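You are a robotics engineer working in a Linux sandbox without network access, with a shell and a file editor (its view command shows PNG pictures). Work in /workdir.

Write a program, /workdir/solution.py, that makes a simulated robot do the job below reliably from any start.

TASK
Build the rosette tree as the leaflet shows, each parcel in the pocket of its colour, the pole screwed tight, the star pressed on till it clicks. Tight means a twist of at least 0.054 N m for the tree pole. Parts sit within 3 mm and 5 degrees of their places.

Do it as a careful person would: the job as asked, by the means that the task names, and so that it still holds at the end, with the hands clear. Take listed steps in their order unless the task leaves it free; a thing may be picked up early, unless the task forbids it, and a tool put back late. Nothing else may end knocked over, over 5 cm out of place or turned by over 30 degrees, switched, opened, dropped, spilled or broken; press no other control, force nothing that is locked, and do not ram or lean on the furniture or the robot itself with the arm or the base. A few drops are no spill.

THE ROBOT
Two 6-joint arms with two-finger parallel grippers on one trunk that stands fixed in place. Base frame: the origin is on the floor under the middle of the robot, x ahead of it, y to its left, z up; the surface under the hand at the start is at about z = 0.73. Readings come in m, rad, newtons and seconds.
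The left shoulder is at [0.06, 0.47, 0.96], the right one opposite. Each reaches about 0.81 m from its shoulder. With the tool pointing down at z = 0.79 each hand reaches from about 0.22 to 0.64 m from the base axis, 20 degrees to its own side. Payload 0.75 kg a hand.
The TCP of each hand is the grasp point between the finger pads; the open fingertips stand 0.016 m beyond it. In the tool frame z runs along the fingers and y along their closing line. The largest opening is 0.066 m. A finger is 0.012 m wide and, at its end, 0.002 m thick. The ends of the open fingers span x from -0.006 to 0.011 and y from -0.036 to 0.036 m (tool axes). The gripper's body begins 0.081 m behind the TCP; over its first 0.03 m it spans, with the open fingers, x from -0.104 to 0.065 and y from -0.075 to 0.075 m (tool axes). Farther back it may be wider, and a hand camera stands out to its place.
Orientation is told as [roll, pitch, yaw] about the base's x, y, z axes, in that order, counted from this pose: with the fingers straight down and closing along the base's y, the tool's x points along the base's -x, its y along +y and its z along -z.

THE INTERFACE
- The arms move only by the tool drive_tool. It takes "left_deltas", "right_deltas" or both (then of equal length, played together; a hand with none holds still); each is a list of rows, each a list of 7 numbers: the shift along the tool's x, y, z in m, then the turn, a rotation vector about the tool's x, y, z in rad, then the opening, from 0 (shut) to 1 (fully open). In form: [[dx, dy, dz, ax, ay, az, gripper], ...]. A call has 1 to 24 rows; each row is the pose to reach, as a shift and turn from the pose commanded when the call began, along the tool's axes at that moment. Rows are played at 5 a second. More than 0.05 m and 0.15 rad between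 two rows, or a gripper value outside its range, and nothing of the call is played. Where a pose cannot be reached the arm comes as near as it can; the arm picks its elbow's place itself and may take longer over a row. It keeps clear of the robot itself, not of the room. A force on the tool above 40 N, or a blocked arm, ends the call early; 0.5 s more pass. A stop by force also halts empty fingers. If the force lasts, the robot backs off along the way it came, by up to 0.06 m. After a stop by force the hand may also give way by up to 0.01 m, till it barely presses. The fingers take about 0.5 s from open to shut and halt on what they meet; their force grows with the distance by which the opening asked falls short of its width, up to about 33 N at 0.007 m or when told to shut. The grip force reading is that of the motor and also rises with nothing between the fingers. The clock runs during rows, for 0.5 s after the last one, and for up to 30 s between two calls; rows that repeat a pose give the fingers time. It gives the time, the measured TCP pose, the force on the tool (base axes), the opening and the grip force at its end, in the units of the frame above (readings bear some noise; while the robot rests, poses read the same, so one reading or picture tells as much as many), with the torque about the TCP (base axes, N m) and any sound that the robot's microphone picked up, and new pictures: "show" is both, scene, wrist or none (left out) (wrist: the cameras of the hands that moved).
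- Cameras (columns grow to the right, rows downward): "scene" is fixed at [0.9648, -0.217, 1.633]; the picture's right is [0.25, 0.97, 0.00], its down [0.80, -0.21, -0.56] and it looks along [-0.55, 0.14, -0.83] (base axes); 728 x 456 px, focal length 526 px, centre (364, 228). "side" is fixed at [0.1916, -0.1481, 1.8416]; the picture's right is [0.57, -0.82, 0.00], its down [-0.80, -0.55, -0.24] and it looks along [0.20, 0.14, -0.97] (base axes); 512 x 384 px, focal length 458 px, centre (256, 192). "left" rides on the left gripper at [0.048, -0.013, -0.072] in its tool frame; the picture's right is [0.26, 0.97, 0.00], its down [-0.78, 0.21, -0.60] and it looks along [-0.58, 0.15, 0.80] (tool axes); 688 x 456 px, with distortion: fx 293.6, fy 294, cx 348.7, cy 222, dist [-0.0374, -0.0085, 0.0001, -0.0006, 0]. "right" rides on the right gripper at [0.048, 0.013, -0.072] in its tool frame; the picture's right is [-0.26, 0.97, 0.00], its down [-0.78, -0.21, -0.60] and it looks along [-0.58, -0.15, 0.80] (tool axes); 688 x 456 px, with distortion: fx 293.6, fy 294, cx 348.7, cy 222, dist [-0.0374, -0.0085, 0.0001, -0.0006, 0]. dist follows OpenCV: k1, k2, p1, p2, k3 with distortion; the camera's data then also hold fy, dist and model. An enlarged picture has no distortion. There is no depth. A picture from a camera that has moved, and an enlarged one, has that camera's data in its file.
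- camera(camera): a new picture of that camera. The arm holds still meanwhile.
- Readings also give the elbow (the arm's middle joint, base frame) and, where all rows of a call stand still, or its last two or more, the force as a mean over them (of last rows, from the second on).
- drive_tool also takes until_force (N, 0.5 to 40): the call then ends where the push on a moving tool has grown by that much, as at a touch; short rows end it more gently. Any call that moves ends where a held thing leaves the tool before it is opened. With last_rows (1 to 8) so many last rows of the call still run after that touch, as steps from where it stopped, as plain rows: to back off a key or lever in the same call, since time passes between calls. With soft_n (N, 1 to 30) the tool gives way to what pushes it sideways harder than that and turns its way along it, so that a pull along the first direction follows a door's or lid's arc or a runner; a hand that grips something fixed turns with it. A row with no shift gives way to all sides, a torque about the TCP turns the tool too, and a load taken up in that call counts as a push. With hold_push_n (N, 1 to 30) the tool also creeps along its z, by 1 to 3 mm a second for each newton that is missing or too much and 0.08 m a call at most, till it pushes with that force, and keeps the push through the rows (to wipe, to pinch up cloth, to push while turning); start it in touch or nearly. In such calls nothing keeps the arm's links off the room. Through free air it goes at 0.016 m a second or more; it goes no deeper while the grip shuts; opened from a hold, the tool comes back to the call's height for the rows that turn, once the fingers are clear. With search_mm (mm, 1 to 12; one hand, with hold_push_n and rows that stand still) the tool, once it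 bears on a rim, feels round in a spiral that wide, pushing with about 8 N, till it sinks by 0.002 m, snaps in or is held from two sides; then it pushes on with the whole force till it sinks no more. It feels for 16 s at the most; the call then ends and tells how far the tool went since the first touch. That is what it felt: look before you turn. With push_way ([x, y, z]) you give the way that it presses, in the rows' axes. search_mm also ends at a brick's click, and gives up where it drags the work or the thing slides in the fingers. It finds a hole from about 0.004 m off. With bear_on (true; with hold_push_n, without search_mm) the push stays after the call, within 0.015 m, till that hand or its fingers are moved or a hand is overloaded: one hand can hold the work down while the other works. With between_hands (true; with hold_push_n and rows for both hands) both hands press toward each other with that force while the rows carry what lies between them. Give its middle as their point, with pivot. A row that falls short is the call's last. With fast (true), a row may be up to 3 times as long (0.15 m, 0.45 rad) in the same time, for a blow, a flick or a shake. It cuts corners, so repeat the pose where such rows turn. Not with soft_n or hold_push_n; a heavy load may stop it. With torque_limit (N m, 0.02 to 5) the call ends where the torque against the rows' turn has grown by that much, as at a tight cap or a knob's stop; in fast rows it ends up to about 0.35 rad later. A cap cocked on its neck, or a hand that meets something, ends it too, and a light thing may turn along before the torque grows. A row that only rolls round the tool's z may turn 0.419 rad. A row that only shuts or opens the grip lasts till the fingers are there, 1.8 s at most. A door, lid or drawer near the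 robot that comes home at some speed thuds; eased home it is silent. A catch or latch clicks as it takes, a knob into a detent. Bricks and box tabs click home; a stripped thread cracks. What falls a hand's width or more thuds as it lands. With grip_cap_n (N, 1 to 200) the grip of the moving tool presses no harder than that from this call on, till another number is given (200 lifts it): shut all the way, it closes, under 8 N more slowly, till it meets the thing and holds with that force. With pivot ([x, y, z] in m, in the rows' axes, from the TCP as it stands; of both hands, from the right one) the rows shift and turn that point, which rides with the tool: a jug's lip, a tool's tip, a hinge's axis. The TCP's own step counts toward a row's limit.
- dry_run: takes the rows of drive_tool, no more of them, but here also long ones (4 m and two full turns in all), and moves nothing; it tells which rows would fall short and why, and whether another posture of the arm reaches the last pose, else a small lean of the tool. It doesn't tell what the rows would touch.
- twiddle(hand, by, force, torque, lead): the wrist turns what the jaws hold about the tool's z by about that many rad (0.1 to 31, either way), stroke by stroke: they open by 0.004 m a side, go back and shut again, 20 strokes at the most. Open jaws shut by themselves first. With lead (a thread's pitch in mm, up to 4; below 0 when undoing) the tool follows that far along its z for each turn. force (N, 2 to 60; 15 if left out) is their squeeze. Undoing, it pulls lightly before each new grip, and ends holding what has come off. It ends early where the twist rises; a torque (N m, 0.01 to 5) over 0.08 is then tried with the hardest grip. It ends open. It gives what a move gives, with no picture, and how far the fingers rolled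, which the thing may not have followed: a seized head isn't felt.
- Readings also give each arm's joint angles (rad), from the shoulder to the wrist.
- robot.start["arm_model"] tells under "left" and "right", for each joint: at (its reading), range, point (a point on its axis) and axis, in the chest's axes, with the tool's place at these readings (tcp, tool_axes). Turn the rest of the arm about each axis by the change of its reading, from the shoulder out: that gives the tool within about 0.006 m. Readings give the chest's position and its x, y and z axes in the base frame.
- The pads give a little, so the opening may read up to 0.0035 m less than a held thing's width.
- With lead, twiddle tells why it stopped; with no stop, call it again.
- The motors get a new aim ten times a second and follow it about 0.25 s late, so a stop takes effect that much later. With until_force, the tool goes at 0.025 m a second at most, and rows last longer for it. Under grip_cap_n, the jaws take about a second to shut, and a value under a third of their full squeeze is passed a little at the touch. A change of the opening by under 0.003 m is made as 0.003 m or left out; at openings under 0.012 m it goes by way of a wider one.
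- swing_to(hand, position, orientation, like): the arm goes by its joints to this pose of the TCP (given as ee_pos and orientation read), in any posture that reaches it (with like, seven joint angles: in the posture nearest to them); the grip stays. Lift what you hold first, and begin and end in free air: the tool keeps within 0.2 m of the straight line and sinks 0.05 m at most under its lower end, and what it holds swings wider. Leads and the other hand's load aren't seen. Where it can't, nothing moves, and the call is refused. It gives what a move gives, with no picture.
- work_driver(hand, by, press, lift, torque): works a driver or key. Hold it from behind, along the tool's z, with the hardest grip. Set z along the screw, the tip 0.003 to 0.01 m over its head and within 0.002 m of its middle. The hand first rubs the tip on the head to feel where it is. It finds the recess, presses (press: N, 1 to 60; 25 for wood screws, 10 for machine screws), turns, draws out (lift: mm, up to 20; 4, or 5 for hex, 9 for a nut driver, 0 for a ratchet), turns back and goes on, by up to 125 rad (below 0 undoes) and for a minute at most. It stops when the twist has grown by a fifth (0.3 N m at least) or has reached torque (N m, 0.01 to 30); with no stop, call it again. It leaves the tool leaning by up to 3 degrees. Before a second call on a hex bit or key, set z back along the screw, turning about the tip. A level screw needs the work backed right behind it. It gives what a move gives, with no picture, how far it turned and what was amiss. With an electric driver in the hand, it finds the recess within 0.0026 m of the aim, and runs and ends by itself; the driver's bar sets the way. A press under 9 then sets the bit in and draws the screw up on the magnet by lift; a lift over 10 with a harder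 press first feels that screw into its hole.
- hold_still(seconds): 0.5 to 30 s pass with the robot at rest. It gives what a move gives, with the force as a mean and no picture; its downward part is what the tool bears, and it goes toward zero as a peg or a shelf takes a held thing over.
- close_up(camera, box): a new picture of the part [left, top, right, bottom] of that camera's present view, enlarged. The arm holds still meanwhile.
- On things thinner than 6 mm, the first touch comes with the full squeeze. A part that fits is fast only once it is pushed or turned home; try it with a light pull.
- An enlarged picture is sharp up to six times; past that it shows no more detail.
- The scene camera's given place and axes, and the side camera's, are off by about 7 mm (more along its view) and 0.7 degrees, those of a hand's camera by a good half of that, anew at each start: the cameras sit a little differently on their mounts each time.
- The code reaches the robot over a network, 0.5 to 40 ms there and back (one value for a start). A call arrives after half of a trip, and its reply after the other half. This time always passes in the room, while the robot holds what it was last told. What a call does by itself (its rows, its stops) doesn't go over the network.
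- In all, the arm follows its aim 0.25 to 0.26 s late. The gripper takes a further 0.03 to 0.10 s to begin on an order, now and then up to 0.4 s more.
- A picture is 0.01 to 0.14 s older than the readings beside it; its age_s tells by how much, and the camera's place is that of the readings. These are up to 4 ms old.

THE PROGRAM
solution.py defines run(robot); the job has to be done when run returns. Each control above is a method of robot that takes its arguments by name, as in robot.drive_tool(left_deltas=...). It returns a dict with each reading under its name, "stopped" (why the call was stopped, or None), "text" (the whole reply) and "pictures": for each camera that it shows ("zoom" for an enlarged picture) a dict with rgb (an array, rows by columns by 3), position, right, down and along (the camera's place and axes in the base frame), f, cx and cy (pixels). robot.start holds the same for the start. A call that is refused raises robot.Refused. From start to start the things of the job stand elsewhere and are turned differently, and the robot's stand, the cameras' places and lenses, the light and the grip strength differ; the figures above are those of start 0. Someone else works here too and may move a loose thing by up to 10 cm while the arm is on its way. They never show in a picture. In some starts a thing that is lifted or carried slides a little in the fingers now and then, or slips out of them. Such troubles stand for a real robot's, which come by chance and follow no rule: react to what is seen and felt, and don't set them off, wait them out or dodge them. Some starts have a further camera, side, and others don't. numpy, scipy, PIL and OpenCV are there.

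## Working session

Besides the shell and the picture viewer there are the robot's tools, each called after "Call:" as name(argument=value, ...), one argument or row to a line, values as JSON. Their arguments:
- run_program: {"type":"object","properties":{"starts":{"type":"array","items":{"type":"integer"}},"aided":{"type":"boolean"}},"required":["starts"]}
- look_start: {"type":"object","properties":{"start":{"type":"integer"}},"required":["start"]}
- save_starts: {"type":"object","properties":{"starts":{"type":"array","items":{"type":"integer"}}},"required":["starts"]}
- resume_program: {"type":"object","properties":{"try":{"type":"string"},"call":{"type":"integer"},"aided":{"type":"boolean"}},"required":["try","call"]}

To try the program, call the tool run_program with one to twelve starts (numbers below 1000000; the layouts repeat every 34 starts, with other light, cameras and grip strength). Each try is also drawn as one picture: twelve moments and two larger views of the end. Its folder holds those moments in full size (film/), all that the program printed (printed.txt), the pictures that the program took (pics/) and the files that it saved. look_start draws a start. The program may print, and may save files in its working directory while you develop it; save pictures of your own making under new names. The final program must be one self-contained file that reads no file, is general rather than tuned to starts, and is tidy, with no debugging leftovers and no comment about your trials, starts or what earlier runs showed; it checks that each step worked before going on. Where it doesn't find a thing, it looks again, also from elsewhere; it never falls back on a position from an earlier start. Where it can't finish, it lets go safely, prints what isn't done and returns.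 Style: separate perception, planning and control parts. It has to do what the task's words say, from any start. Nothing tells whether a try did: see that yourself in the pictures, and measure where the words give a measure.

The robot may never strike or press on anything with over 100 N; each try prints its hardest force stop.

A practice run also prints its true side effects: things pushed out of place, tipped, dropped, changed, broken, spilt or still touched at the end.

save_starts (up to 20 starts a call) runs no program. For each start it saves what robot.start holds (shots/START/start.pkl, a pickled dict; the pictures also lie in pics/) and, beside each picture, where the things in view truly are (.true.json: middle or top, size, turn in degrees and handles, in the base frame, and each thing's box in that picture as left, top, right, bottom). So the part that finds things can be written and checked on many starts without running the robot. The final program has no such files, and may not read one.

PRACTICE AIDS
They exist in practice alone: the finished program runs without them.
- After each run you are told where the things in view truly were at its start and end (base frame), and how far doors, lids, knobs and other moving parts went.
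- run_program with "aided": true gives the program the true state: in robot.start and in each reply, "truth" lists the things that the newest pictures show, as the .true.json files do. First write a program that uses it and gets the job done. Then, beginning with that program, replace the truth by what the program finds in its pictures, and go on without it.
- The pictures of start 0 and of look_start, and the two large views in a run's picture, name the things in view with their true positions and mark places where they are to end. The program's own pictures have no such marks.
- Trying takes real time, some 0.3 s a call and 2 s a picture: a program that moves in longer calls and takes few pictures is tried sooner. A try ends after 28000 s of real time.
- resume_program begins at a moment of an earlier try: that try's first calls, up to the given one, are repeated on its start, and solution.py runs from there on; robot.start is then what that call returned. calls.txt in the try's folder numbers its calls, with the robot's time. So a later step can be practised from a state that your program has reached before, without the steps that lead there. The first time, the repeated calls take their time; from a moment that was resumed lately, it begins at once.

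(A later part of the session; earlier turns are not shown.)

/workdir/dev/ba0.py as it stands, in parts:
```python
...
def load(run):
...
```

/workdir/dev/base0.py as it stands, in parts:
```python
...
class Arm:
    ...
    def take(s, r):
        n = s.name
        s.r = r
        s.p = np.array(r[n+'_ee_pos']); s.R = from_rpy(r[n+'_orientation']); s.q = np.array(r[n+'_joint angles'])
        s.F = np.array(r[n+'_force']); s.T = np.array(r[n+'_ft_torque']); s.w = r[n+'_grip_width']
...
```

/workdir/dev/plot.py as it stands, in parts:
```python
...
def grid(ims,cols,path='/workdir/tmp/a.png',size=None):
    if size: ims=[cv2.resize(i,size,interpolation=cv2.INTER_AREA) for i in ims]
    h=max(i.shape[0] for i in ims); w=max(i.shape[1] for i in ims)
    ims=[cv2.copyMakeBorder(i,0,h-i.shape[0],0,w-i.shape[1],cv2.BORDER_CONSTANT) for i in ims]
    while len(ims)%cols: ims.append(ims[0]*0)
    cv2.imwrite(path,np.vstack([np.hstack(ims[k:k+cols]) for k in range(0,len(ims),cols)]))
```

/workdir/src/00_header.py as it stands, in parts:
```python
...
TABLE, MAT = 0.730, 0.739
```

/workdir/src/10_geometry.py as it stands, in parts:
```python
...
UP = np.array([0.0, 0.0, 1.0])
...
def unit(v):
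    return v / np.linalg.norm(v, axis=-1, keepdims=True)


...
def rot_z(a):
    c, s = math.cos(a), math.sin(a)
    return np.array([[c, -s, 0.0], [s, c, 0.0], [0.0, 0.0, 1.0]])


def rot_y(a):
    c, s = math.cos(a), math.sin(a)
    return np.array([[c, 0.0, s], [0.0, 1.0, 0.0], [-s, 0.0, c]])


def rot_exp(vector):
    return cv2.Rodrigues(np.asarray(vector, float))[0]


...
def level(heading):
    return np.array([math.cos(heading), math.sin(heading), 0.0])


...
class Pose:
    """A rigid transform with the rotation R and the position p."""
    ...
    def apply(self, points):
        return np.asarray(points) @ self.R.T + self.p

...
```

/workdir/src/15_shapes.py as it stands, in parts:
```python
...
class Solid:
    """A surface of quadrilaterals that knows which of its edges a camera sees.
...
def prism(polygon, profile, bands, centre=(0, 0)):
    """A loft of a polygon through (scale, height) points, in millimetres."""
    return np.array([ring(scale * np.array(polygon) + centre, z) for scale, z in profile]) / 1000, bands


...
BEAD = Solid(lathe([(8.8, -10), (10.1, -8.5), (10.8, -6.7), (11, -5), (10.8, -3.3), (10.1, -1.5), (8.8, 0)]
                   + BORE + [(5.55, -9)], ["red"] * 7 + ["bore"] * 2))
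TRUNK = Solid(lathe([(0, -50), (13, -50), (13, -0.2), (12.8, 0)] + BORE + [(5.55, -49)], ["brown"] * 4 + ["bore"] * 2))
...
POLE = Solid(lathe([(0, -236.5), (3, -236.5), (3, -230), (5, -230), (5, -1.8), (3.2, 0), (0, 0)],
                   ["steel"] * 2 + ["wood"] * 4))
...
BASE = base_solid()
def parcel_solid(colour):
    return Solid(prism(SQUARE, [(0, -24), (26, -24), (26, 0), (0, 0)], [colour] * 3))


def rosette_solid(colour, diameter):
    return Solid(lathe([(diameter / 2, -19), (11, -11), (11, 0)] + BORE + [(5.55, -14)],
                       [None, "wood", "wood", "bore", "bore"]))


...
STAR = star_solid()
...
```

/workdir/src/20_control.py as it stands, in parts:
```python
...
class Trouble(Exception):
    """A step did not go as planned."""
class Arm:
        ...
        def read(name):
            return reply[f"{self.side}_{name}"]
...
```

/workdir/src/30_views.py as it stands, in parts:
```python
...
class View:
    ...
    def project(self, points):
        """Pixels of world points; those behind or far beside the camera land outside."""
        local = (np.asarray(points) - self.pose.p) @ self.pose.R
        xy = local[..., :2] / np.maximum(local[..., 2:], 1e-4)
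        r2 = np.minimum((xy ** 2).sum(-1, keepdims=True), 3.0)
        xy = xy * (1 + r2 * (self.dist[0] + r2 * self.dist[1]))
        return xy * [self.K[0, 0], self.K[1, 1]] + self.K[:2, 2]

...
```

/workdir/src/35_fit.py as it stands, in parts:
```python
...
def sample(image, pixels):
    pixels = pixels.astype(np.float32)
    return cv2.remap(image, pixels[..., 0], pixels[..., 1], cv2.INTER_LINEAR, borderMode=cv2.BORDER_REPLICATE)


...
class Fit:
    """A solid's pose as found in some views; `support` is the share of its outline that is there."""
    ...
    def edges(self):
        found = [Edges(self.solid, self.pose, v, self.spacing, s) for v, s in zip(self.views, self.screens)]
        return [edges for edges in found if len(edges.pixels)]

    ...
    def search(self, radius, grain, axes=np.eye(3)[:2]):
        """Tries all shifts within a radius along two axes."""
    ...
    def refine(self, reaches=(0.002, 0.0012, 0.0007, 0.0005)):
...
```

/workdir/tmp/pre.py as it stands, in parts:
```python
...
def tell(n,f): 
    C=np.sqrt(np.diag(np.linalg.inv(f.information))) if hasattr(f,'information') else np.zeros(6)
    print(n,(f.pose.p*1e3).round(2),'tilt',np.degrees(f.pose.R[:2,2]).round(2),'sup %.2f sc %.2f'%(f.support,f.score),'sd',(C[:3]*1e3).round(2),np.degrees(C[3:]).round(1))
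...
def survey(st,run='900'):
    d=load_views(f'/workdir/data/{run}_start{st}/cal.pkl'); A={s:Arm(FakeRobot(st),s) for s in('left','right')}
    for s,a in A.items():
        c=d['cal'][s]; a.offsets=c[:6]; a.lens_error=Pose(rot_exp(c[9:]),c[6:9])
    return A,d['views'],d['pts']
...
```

View /workdir/tmp/a.png

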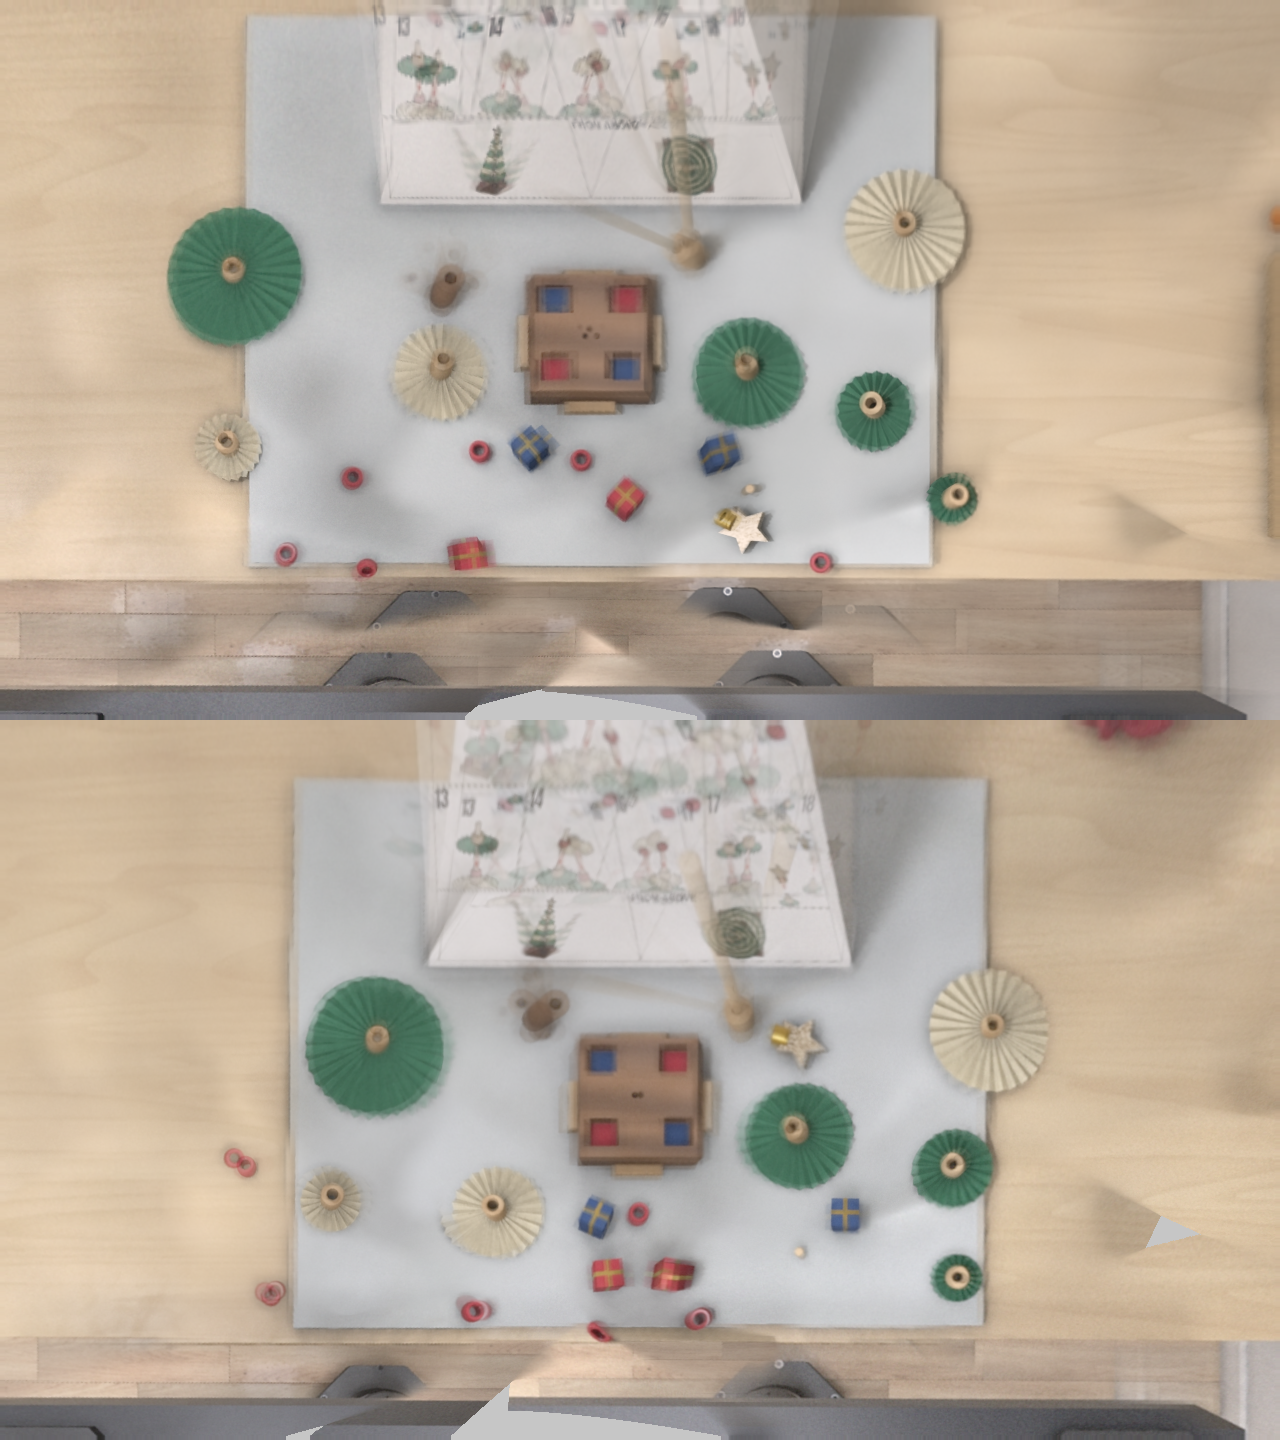

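```bash
cd /workdir && cat > src/40_map.py <<'E'
# =============================================================================================
# Perception: the table seen from above
# =============================================================================================

def colour_cast(views):
    """One camera's colour cast, as logarithms, from the grey mat that fills the table's middle."""
    middle = np.stack(np.meshgrid(np.linspace(0.35, 0.6, 40), np.linspace(-0.25, 0.1, 60), MAT), -1)[:, :, 0]
    colours = []
    for view in views:
        pixels = view.project(middle)
        colours.append(sample(view.rgb, pixels)[sample(clear_share(view), pixels) > 0.5])
    colours = np.log(np.concatenate(colours) + 6.0)
    return np.median(colours - colours[:, 1:2], 0).astype(np.float32)


def clear_share(view, screens=()):
    """An image that fades from 1 to 0 towards the picture's border and towards what screens it."""
    clear = np.pad(np.ones((view.size[1] - 2, view.size[0] - 2), np.uint8), 1)
    for solid, pose in [*view.screens, *screens]:
        quads = pose.apply(solid.quads)
        ahead = ((quads - view.pose.p) @ view.pose.R[:, 2] > 0.005).all(1)
        for quad in view.project(quads[ahead]):
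            cv2.fillConvexPoly(clear, quad.astype(np.int32), 0)
    return np.clip((cv2.distanceTransform(clear, cv2.DIST_L2, 3) - 4) / 40, 0, 1) ** 2


def kernel(radius, inner=-1):
    """Offsets, as complex numbers, and weights that average over a disc or a ring of cells."""
    steps = np.arange(-int(radius), int(radius) + 1)
    offsets = steps[:, None] + 1j * steps
    within = (abs(offsets) <= radius) & (abs(offsets) > inner)
    return offsets, (within / within.sum()).astype(np.float32)


def mean_within(image, radius, inner=-1):
    return cv2.filter2D(image, -1, kernel(radius, inner)[1])


class TopView:
    """Many pictures merged into one map of the table, a millimetre to the cell.

    Colours are logarithms, counted from those of the mat: `tint` has red over green as its real
    and blue over green as its imaginary part. Things are sharp at the height that it is made for.
    """

    CORNER, SHAPE, COARSE = np.array([0.14, -0.70]), (720, 1280), 8
    TINTS = {"red": 0.8 + 0.08j, "blue": -0.27 + 0.46j, "green": -0.6 - 0.3j, "gold": 0.27 - 0.9j,
             "brown": 0.31 - 0.28j, "wood": 0.15 - 0.21j}

    def __init__(self, layers, height):
        """Each layer is a view with its logarithmic colours and its clear share."""
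        rows, columns = (np.arange(0, n, self.COARSE) + (self.COARSE - 1) / 2 for n in self.SHAPE)
        xy = self.place(np.stack(np.meshgrid(rows, columns, indexing="ij"), -1))
        points = np.concatenate([xy, np.full(xy.shape[:2] + (1,), height)], -1)
        colours, total = np.zeros(self.SHAPE + (3,), np.float32), np.full(self.SHAPE, 1e-4, np.float32)
        for view, logarithm, clear in layers:
            rays = points - view.pose.p
            distance = np.linalg.norm(rays, axis=2)
            pixels = self.fine(view.project(points))
            weight = sample(clear, pixels) * self.fine((rays[..., 2] / distance) ** 6 / distance ** 3)
            colours += sample(logarithm, pixels) * weight[..., None]
            total += weight
        red, green, blue = np.moveaxis(colours / total[..., None], -1, 0)
        self.light, self.tint = (red + green + blue) / 3, red - green + 1j * (blue - green)
        self.seen = total > 0.01

    def fine(self, grid):
        return cv2.resize(grid.astype(np.float32), self.SHAPE[::-1])

    @classmethod
    def place(cls, cell):
        return cls.CORNER + np.asarray(cell) / 1000

    @classmethod
    def cell(cls, place):
        return np.round((np.asarray(place)[..., :2] - cls.CORNER) * 1000).astype(int)

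    def share(self, colour):
        """How much of each cell has a colour."""
        relative = self.tint / np.complex64(self.TINTS[colour])
        share = np.clip(relative.real, 0, 1) * np.exp(-(np.angle(relative) / 0.45) ** 2)
        return share * np.clip(-2.5 * self.light - 0.75, 0, 1) if colour == "brown" else share

    def spokes(self, radius, inner):
        """How well the brightness in a ring round each cell runs in straight lines to that cell."""
        light = cv2.GaussianBlur(self.light, (0, 0), 0.8)
        slope = (cv2.Sobel(light, -1, 0, 1) + 1j * cv2.Sobel(light, -1, 1, 0)) ** 2
        grain = cv2.GaussianBlur(np.dstack([slope.real, slope.imag, abs(slope)]), (0, 0), 1.5)
        offsets, weights = kernel(radius, inner)
        across = -np.exp(2j * np.angle(offsets)) * weights
        return sum(cv2.filter2D(grain[..., k] / (grain[..., 2] + 0.004), -1, part.astype(np.float32))
                   for k, part in enumerate((across.real, across.imag)))
E
cat > tmp/d1.py <<'E'
exec(open('tmp/pre.py').read())
def layers_of(V,screens=()):
    cast={s:colour_cast([v for v in V if v.side==s]) for s in('left','right')}; L=[]
    for v in V:
        lg=np.log(v.rgb.astype(np.float32)+6)-cast[v.side]; c=clear_share(v,screens)
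        L.append((v,lg-np.percentile(lg[::4,::4].mean(2)[clear_share(v)[::4,::4]>0],70),c))
    return L
ims=[]
for st in map(int,sys.argv[1:]):
    A,V,pts=survey(st); t=time.time(); L=layers_of(V); T=TopView(L,0.747); print(time.time()-t)
    a=np.dstack([T.share('blue'),T.share('green'),T.share('red')]); b=np.dstack([T.share('gold'),T.share('brown'),T.share('wood')*0.6]); t=time.time()
    c=np.dstack([T.spokes(24,13),T.spokes(44,32),T.spokes(60,48)]); print(time.time()-t)
    for im in(a,b,c): ims.append(cv2.resize((np.clip(im,0,1)*255).astype(np.uint8)[::-1,::-1][60:640,100:1180].copy(),None,fx=0.55,fy=0.55,interpolation=cv2.INTER_AREA))
grid(ims,3)
E
python3 tmp/d1.py 16 7 17 2
```

```text
0.9436326026916504
0.2709767818450928
0.9928710460662842
0.2555992603302002
0.8441171646118164
0.2617189884185791
0.9157114028930664
0.26659679412841797
```

View /workdir/tmp/a.png

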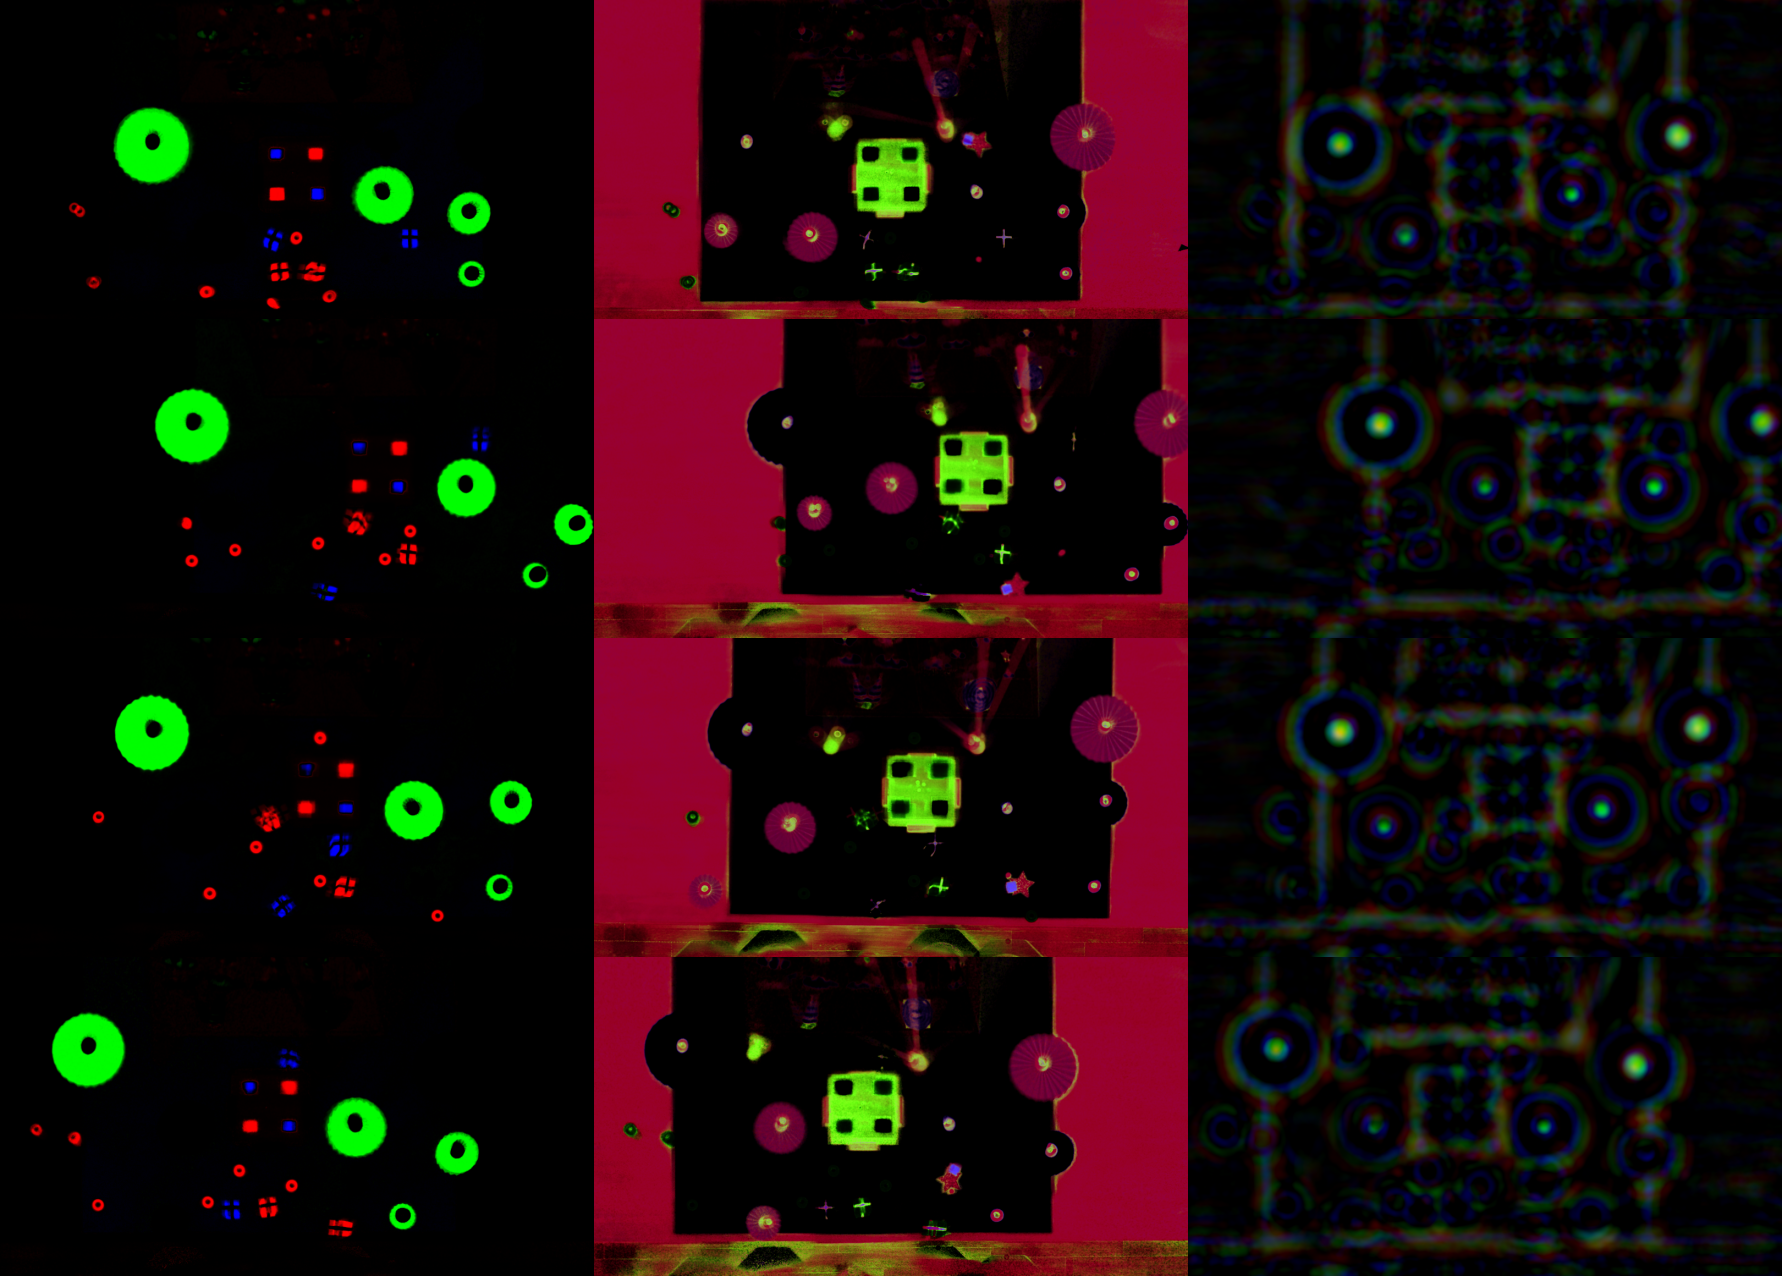

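```bash
cd /workdir && python3 - <<'E'
import json,glob
import numpy as np
rows={}
for i in range(20):
    seen={}
    for f in glob.glob(f'shots/{i}/pics/*.true.json'):
        for t in json.load(open(f))['things']: seen[t['name'],tuple(t['centre'])]=t
    for t in seen.values():
        if t['tilt']>0 or t['foot_top_z'][0]<0.735: rows.setdefault(t['name'],[]).append((i,t['tilt'],t['foot_top_z'][0]))
for k,v in rows.items(): print(k,v)
E
cat > src/42_parts.py <<'E'
# =============================================================================================
# The parts and where they are believed to be
# =============================================================================================

class Part:
    """A loose part. `middle` is the point of it that is seen as its middle from above.

    `rests` are the ways in which it can lie on a level surface: a rotation and its middle's height.
    """

    def __init__(self, kind, colour, solid, radius, middle, rests, name=None):
        self.kind, self.colour, self.solid, self.radius = kind, colour, solid, radius
        self.middle, self.rests, self.name = np.array([0, 0, middle]), rests, name or kind
        self.pose, self.placed = None, False

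    @property
    def centre(self):
        return self.pose.apply(self.middle)


def turned_rests(rotation, height, period=2 * np.pi):
    return [(rot_z(a) @ rotation, height) for a in np.arange(0, period - 0.01, np.pi / 12)]


def parts_in_order():
    """The loose parts in the order of the leaflet."""
    upright, lying = np.eye(3), rot_y(np.pi / 2)
    parts = [Part("parcel", colour, parcel_solid(colour), 0.0184, -0.012, turned_rests(upright, 0.012, np.pi / 2),
                  f"{colour} parcel") for colour in ("blue", "blue", "red", "red")]
    parts.append(Part("pole", "wood", POLE, 0.005, -0.22, [(upright, 0.016)]))
    parts.append(Part("trunk", "brown", TRUNK, 0.013, -0.025, [(upright, 0.025)] + turned_rests(lying, 0.013, np.pi)))
    for k, size in enumerate(["giant", "huge", "large", "medium", "small", "little", "tiny"]):
        colour, diameter = ["green", "cream"][k % 2], 136 - 14.4 * k
        parts.append(Part("rosette", colour, rosette_solid(colour, diameter), diameter / 2000, -0.017,
                          [(upright, 0.007 - 0.0006 * k)], f"{size} {colour} rosette"))
        parts.append(Part("bead", "red", BEAD, 0.011, -0.005, [(upright, 0.005)]))
    parts[-1] = Part("star", "gold", STAR, 0.044, 0.008, turned_rests(rot_y(np.pi / 2 + 0.14), 0.0087))
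    return parts


class Scene:
    """The workplace: mat, leaflet, base, cup, small fixed things, and the loose parts."""

    def __init__(self):
        self.mat = self.leaflet = self.base = self.cup = None
        self.pockets, self.posts = [], []
        self.parts = parts_in_order()

    def loose(self):
        return [part for part in self.parts if not part.placed]

    def beyond_mat(self, point):
        """How far a point lies outside the mat, and the way out across the nearest edge."""
        outside = np.r_[self.mat[0] - point[:2], point[:2] - self.mat[1]]
        return outside.max(), level([np.pi, -np.pi / 2, 0, np.pi / 2][outside.argmax()])

    def resting_poses(self, part, xy):
        """The poses in which a part could lie at a place: flat, or leaning on the mat's edge."""
        beyond, out = self.beyond_mat(xy)
        foot, slack = min(part.radius, 0.013) if part.kind != "rosette" else part.radius, 0.005
        floors = [(MAT, 0.0)] * int(beyond < slack) + [(TABLE, 0.0)] * int(beyond > foot - slack)
        if -slack < beyond < foot + 2 * slack:
            floors += [(TABLE + (MAT - TABLE) / k, math.asin((MAT - TABLE) / (k * foot))) for k in (1.1, 1.4, 2.0)]
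        for (floor, tilt), (rotation, height) in itertools.product(floors, part.rests):
            R = rot_exp(np.cross(UP, out) * tilt) @ rotation
            yield Pose(R, np.r_[xy, floor + height * math.cos(tilt)] - R @ part.middle)
E
cat > src/45_finder.py <<'E'
# =============================================================================================
# Perception: finding things
# =============================================================================================

def find_leaflet(points):
    """The pose of the middle of the leaflet's foot, from the many features on its sloping face."""
    points = points[(points[:, 2] > MAT + 0.05) & (points[:, 0] > 0.5) & (points[:, 0] < 0.95)]
    trios = points[np.random.default_rng(0).integers(len(points), size=(200, 3))]
    normals = unit(np.cross(trios[:, 1] - trios[:, 0], trios[:, 2] - trios[:, 0]) + 1e-12)
    near = np.abs(points @ normals.T - (trios[:, 0] * normals).sum(1)) < 0.003
    face = points[near[:, near.sum(0).argmax()]]
    middle = face.mean(0)
    normal = np.linalg.svd(face - middle, full_matrices=False)[2][2]
    normal *= np.sign(normal[2])
    across = unit(np.cross(normal, UP))
    upward = np.cross(across, normal)
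    middle += across * np.percentile((face - middle) @ across, [0.5, 99.5]).mean()
    return Pose(np.c_[normal, -across, -upward] * [-1, -1, -1], middle - upward * (middle[2] - MAT) / upward[2])


def best_fit(solid, views, poses, reach, spread, screens=()):
    """The best supported fit of a solid that starts from one of several guesses."""
    fits = [Fit(solid, views, pose, spread, 0.002, screens).search(reach, 0.002) for pose in poses]
    fits = sorted(fits, key=lambda fit: -fit.score)[:4]
    return max((fit.refine((0.003, 0.002, 0.0012, 0.0008)) for fit in fits), key=lambda fit: fit.support)


class Finder:
    """Finds things in a set of wide pictures: by colour on maps first, then by their edges."""

    SPREAD = [0.006] * 3 + [0.25] * 3

    def __init__(self, scene, views, casts, screens):
        self.scene, self.layers = scene, []
        for view in views:
            logarithm = np.log(view.rgb.astype(np.float32) + 6) - casts[view.side]
            logarithm -= np.percentile(logarithm[::4, ::4].mean(2)[clear_share(view)[::4, ::4] > 0], 70)
            self.layers.append((view, logarithm, clear_share(view, screens)))
        self.low, self.high = (TopView(self.layers, height) for height in (0.743, 0.758))
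        self.open = (self.low.seen & self.high.seen).astype(np.uint8)

    def views_of(self, point, count=4):
        """The views that show a point best."""
        def merit(layer):
            view, _, clear = layer
            return sample(clear, view.project(point)[None, None])[0, 0] / np.linalg.norm(point - view.pose.p)
        return [layer[0] for layer in sorted(self.layers, key=merit)[::-1][:count] if merit(layer) > 0]

    def close(self, point, radius):
        cv2.circle(self.open, TopView.cell(point)[::-1].tolist(), int(radius * 1000), 0, -1)

    def peaks(self, score, least, count=3):
        """The places of the highest scores where nothing has been found yet."""
        score = np.where(self.open, score, 0)
        for _ in range(count):
            cell = np.unravel_index(score.argmax(), score.shape)
            if score[cell] < least:
                break
            yield TopView.place(cell), score[cell]
            cv2.circle(score, (int(cell[1]), int(cell[0])), 15, 0, -1)

    def find_mat(self):
        """The corners of the rectangle that holds most grey and least wood."""
        grey = 1 - 2 * np.clip(self.low.share("wood") + self.low.share("brown"), 0, 1)
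        grey = np.where(self.low.seen & (self.low.light > -0.45), grey, 0)
        ends = [(200, 450), (300, 900)]
        for axis in (1, 0, 1):
            running = np.cumsum(np.take(grey, range(*ends[1 - axis]), 1 - axis).sum(1 - axis))
            last = (running - np.minimum.accumulate(running)).argmax()
            ends[axis] = running[:last].argmin(), last
        return TopView.place(np.array(ends).T + 0.5)

    def find_base(self):
        """The base's pose and its pockets' colours and places."""
        brown = np.maximum.reduce([self.high.share(colour) for colour in ("brown", "red", "blue")])
        for xy, _ in self.peaks(cv2.blur(brown, (120, 120)), 0.4):
            middle = np.r_[xy, MAT + 0.021]
            fit = best_fit(BASE, self.views_of(middle, 6), [Pose(rot_z(a), middle) for a in turns(np.pi / 2)], 0.01, self.SPREAD)
            if fit.support > 0.4:
                return fit
        raise Trouble("the base is not in sight")

    def scores(self, part):
        """A map of how much each cell looks like the middle of a part."""
        size = part.radius * 1000
        if part.kind == "rosette":
            green = self.low.share("green")
            if part.colour == "green":
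                return mean_within(green, size - 2, 14) - mean_within(green, size + 8, size + 2)
            return self.low.spokes(size - 4, 15) - 0.5 * self.low.spokes(size + 3, size - 3) - mean_within(green, size)
        if part.kind == "parcel":
            return mean_within(self.high.share(part.colour), 14) * 1.3
        if part.kind == "star":
            return np.maximum(*(mean_within(top.share("gold"), 7) for top in (self.low, self.high)))
        if part.kind == "pole":
            wood = self.high.share("wood")
            return mean_within(wood, 13) - mean_within(wood, 30, 20)
        share = np.maximum(*(mean_within(top.share(part.colour), size) for top in (self.low, self.high)))
        return share
E
cat > tmp/d2.py <<'E'
exec(open('tmp/pre.py').read())
def turns(period): return np.arange(0,period-0.01,np.pi/12)
for st in map(int,sys.argv[1:]):
    A,V,pts=survey(st); t=time.time(); S=Scene(); S.leaflet=find_leaflet(pts)
    casts={s:colour_cast([v for v in V if v.side==s]) for s in A}
    LEAF=Solid(prism([(0,-215),(3,-215),(3,215),(0,215)],[(0,0),(1,0),(1,330),(0,330)],['paper']*3))
    F=Finder(S,V,casts,[(LEAF,S.leaflet)]); S.mat=F.find_mat(); b=F.find_base()
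    print(st,'leaflet',(S.leaflet.p-b.pose.p).round(3),S.leaflet.R.round(2).ravel(),'mat',(S.mat-b.pose.p[:2]).round(3).ravel(),'%.1fs'%(time.time()-t)); tell('base',b)
    F.close(b.pose.p,0.075)
    for kind in('rosette','parcel','bead','star','trunk','pole'):
        for p in S.parts:
            if p.kind!=kind: continue
            t=time.time(); pk=list(F.peaks(F.scores(p),0.02)); xy=pk[0][0]; H=list(S.resting_poses(p,xy))
            f=best_fit(p.solid,F.views_of(np.r_[xy,0.75 if kind!='pole' else 0.85]),H,0.007,F.SPREAD); p.pose=f.pose; F.close(p.centre,p.radius+0.003)
            print('  %-22s'%p.name,[round(float(s),2) for _,s in pk],len(H),(p.centre*1e3).round(0),'off',((p.centre[:2]-xy)*1e3).round(0),'tilt %.0f sup %.2f sc %.2f %.1fs'%(np.degrees(np.arccos(p.pose.R[2,2])),f.support,f.score,time.time()-t))
E
python3 tmp/d2.py 16 2
```

```text
small green rosette [(0, 10, 0.728), (1, 2, 0.738), (7, 11, 0.73), (9, 10, 0.729), (11, 10, 0.728), (18, 8, 0.73)]
little cream rosette [(0, 9, 0.728), (1, 0, 0.73), (3, 11, 0.728), (6, 9, 0.729), (15, 14, 0.727), (17, 0, 0.73), (18, 0, 0.73), (19, 10, 0.73)]
huge cream rosette [(1, 8, 0.728), (5, 7, 0.729), (7, 8, 0.73), (8, 8, 0.727), (9, 6, 0.73), (10, 8, 0.73), (12, 8, 0.729), (16, 8, 0.729)]
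red spacer bead [(2, 33, 0.728), (2, 0, 0.73), (3, 47, 0.727), (4, 0, 0.73), (5, 0, 0.73), (7, 31, 0.729), (8, 41, 0.727), (8, 0, 0.73), (9, 0, 0.73), (10, 0, 0.73), (10, 0, 0.73), (12, 0, 0.73), (13, 0, 0.73), (16, 0, 0.73), (16, 0, 0.73), (16, 40, 0.727), (17, 0, 0.73)]
giant green rosette [(3, 7, 0.727)]
medium cream rosette [(11, 6, 0.73)]
16 leaflet [ 0.137  0.002 -0.019] [ 0.86  0.01  0.5  -0.01  1.   -0.   -0.5  -0.    0.86] mat [-0.227 -0.345  0.327  0.346] 2.6s
base [478.65 -60.56 758.2 ] tilt [0.24 0.25] sup 0.93 sc 0.56 sd [0.08 0.05 0.08] [0.1 0.1 0.1]
  giant green rosette    [0.95, 0.59, 0.57] 1 [540. 202. 742.] off [ 3. -0.] tilt 1 sup 0.85 sc 0.61 0.1s
  huge cream rosette     [0.81, 0.41, 0.4] 4 [ 551. -410.  744.] off [-1.  0.] tilt 15 sup 0.55 sc 0.46 0.4s
  large green rosette    [0.93, 0.49, 0.45] 1 [ 448. -217.  743.] off [ 1. -0.] tilt 1 sup 0.82 sc 0.65 0.1s
  medium cream rosette   [0.76, 0.34, 0.33] 1 [371.  84. 741.] off [2. 1.] tilt 2 sup 0.65 sc 0.51 0.2s
  small green rosette    [0.94, 0.3, 0.29] 1 [ 413. -374.  743.] off [-1.  0.] tilt 3 sup 0.74 sc 0.65 0.1s
  little cream rosette   [0.66, 0.43, 0.4] 1 [382. 248. 740.] off [ 2. -0.] tilt 3 sup 0.62 sc 0.46 0.2s
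  tiny green rosette     [0.89, 0.13, 0.13] 1 [ 301. -378.  742.] off [-1.  1.] tilt 3 sup 0.71 sc 0.56 0.1s
  blue parcel            [0.7, 0.67, 0.55] 6 [361. -17. 750.] off [ 9. -4.] tilt 4 sup 0.81 sc 0.45 0.1s
  blue parcel            [0.67, 0.53, 0.42] 6 [ 363. -266.  750.] off [ 0. -0.] tilt 1 sup 0.85 sc 0.57 0.1s
  red parcel             [1.3, 1.3, 1.29] 6 [ 855. -556.  742.] off [2. 6.] tilt 7 sup 0.26 sc 0.21 0.2s
  red parcel             [1.29, 1.27, 1.19] 6 [ 866. -579.  744.] off [ 7. -2.] tilt 3 sup 0.23 sc 0.23 0.1s
  bead                   [0.99, 0.98, 0.91] 1 [ 858. -514.  733.] off [-1.  3.] tilt 7 sup 0.30 sc 0.31 0.1s
  bead                   [0.98, 0.86, 0.85] 1 [ 856. -529.  734.] off [-3. -2.] tilt 2 sup 0.39 sc 0.30 0.1s
  bead                   [0.86, 0.85, 0.83] 1 [270. 102. 742.] off [ 1. -1.] tilt 3 sup 0.69 sc 0.60 0.1s
  bead                   [0.85, 0.83, 0.82] 1 [ 854. -518.  733.] off [9. 4.] tilt 5 sup 0.27 sc 0.27 0.1s
  bead                   [0.83, 0.82, 0.81] 1 [ 860. -506.  734.] off [ 1. -5.] tilt 6 sup 0.25 sc 0.27 0.1s
  bead                   [0.82, 0.81, 0.79] 1 [368. -60. 742.] off [ 0. -0.] tilt 4 sup 0.63 sc 0.64 0.1s
  star                   [0.81, 0.45, 0.38] 24 [ 544. -201.  747.] off [3. 0.] tilt 98 sup 0.78 sc 0.46 0.5s
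  trunk                  [0.9, 0.7, 0.65] 13 [565.  40. 760.] off [-0. -0.] tilt 1 sup 0.87 sc 0.49 0.4s
  pole                   [0.81, 0.48, 0.45] 1 [ 564. -162.  754.] off [-2. -3.] tilt 1 sup 0.74 sc 0.38 0.1s
2 leaflet [ 0.136  0.002 -0.02 ] [ 0.86 -0.    0.51  0.    1.    0.   -0.51  0.    0.86] mat [-0.226 -0.344  0.326  0.346] 2.8s
base [522.73 -10.08 758.91] tilt [ 0.47 -0.1 ] sup 0.91 sc 0.55 sd [0.08 0.06 0.07] [0.1 0.1 0.1]
  giant green rosette    [0.95, 0.61, 0.58] 1 [635. 319. 744.] off [2. 0.] tilt 2 sup 0.80 sc 0.61 0.1s
  huge cream rosette     [0.89, 0.41, 0.4] 1 [ 601. -334.  744.] off [-0. -0.] tilt 6 sup 0.50 sc 0.48 0.3s
  large green rosette    [0.93, 0.5, 0.45] 1 [ 493. -167.  743.] off [ 2. -0.] tilt 1 sup 0.85 sc 0.66 0.1s
  medium cream rosette   [0.49, 0.26, 0.26] 1 [492. 140. 742.] off [ 2. -3.] tilt 5 sup 0.54 sc 0.45 0.2s
  small green rosette    [0.93, 0.32, 0.3] 4 [ 446. -352.  742.] off [1. 0.] tilt 3 sup 0.74 sc 0.56 0.2s
  little cream rosette   [0.46, 0.33, 0.32] 1 [316. 170. 743.] off [-1.  0.] tilt 3 sup 0.68 sc 0.53 0.2s
  tiny green rosette     [0.9, 0.12, 0.12] 1 [ 328. -252.  741.] off [-2.  1.] tilt 3 sup 0.79 sc 0.58 0.1s
  blue parcel            [0.62, 0.54, 0.5] 6 [338.  57. 751.] off [10.  1.] tilt 3 sup 0.78 sc 0.42 0.1s
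  blue parcel            [0.54, 0.48, 0.39] 6 [612. -47. 748.] off [3. 0.] tilt 3 sup 0.85 sc 0.50 0.1s
  red parcel             [0.76, 0.76, 0.75] 6 [ 304. -154.  750.] off [-1.  1.] tilt 3 sup 0.53 sc 0.47 0.1s
  red parcel             [0.76, 0.75, 0.69] 6 [378. -55. 751.] off [-0. -7.] tilt 6 sup 0.13 sc 0.21 0.1s
  bead                   [0.82, 0.81, 0.76] 1 [412.  45. 743.] off [-1. -0.] tilt 5 sup 0.69 sc 0.63 0.1s
  bead                   [0.81, 0.76, 0.73] 4 [473. 342. 739.] off [ 1. -1.] tilt 39 sup 0.69 sc 0.55 0.2s
  bead                   [0.76, 0.73, 0.69] 1 [354. 102. 744.] off [-1. -0.] tilt 6 sup 0.62 sc 0.62 0.1s
  bead                   [0.73, 0.69, 0.62] 1 [349. 302. 743.] off [-1. -0.] tilt 7 sup 0.66 sc 0.60 0.1s
  bead                   [0.69, 0.62, 0.6] 1 [338.  -4. 743.] off [ 1. -0.] tilt 8 sup 0.32 sc 0.51 0.1s
  bead                   [0.65, 0.6, 0.53] 1 [340. -19. 745.] off [ 0. -2.] tilt 5 sup 0.31 sc 0.48 0.1s
  star                   [0.91, 0.55, 0.55] 24 [ 411. -175.  748.] off [-4.  1.] tilt 97 sup 0.70 sc 0.43 0.5s
  trunk                  [0.91, 0.86, 0.81] 13 [627. 187. 761.] off [-1. -0.] tilt 0 sup 0.79 sc 0.50 0.3s
  pole                   [0.79, 0.53, 0.52] 1 [ 608. -110.  755.] off [1. 3.] tilt 2 sup 0.67 sc 0.33 0.1s<string>:10: RuntimeWarning: invalid value encountered in divide
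```

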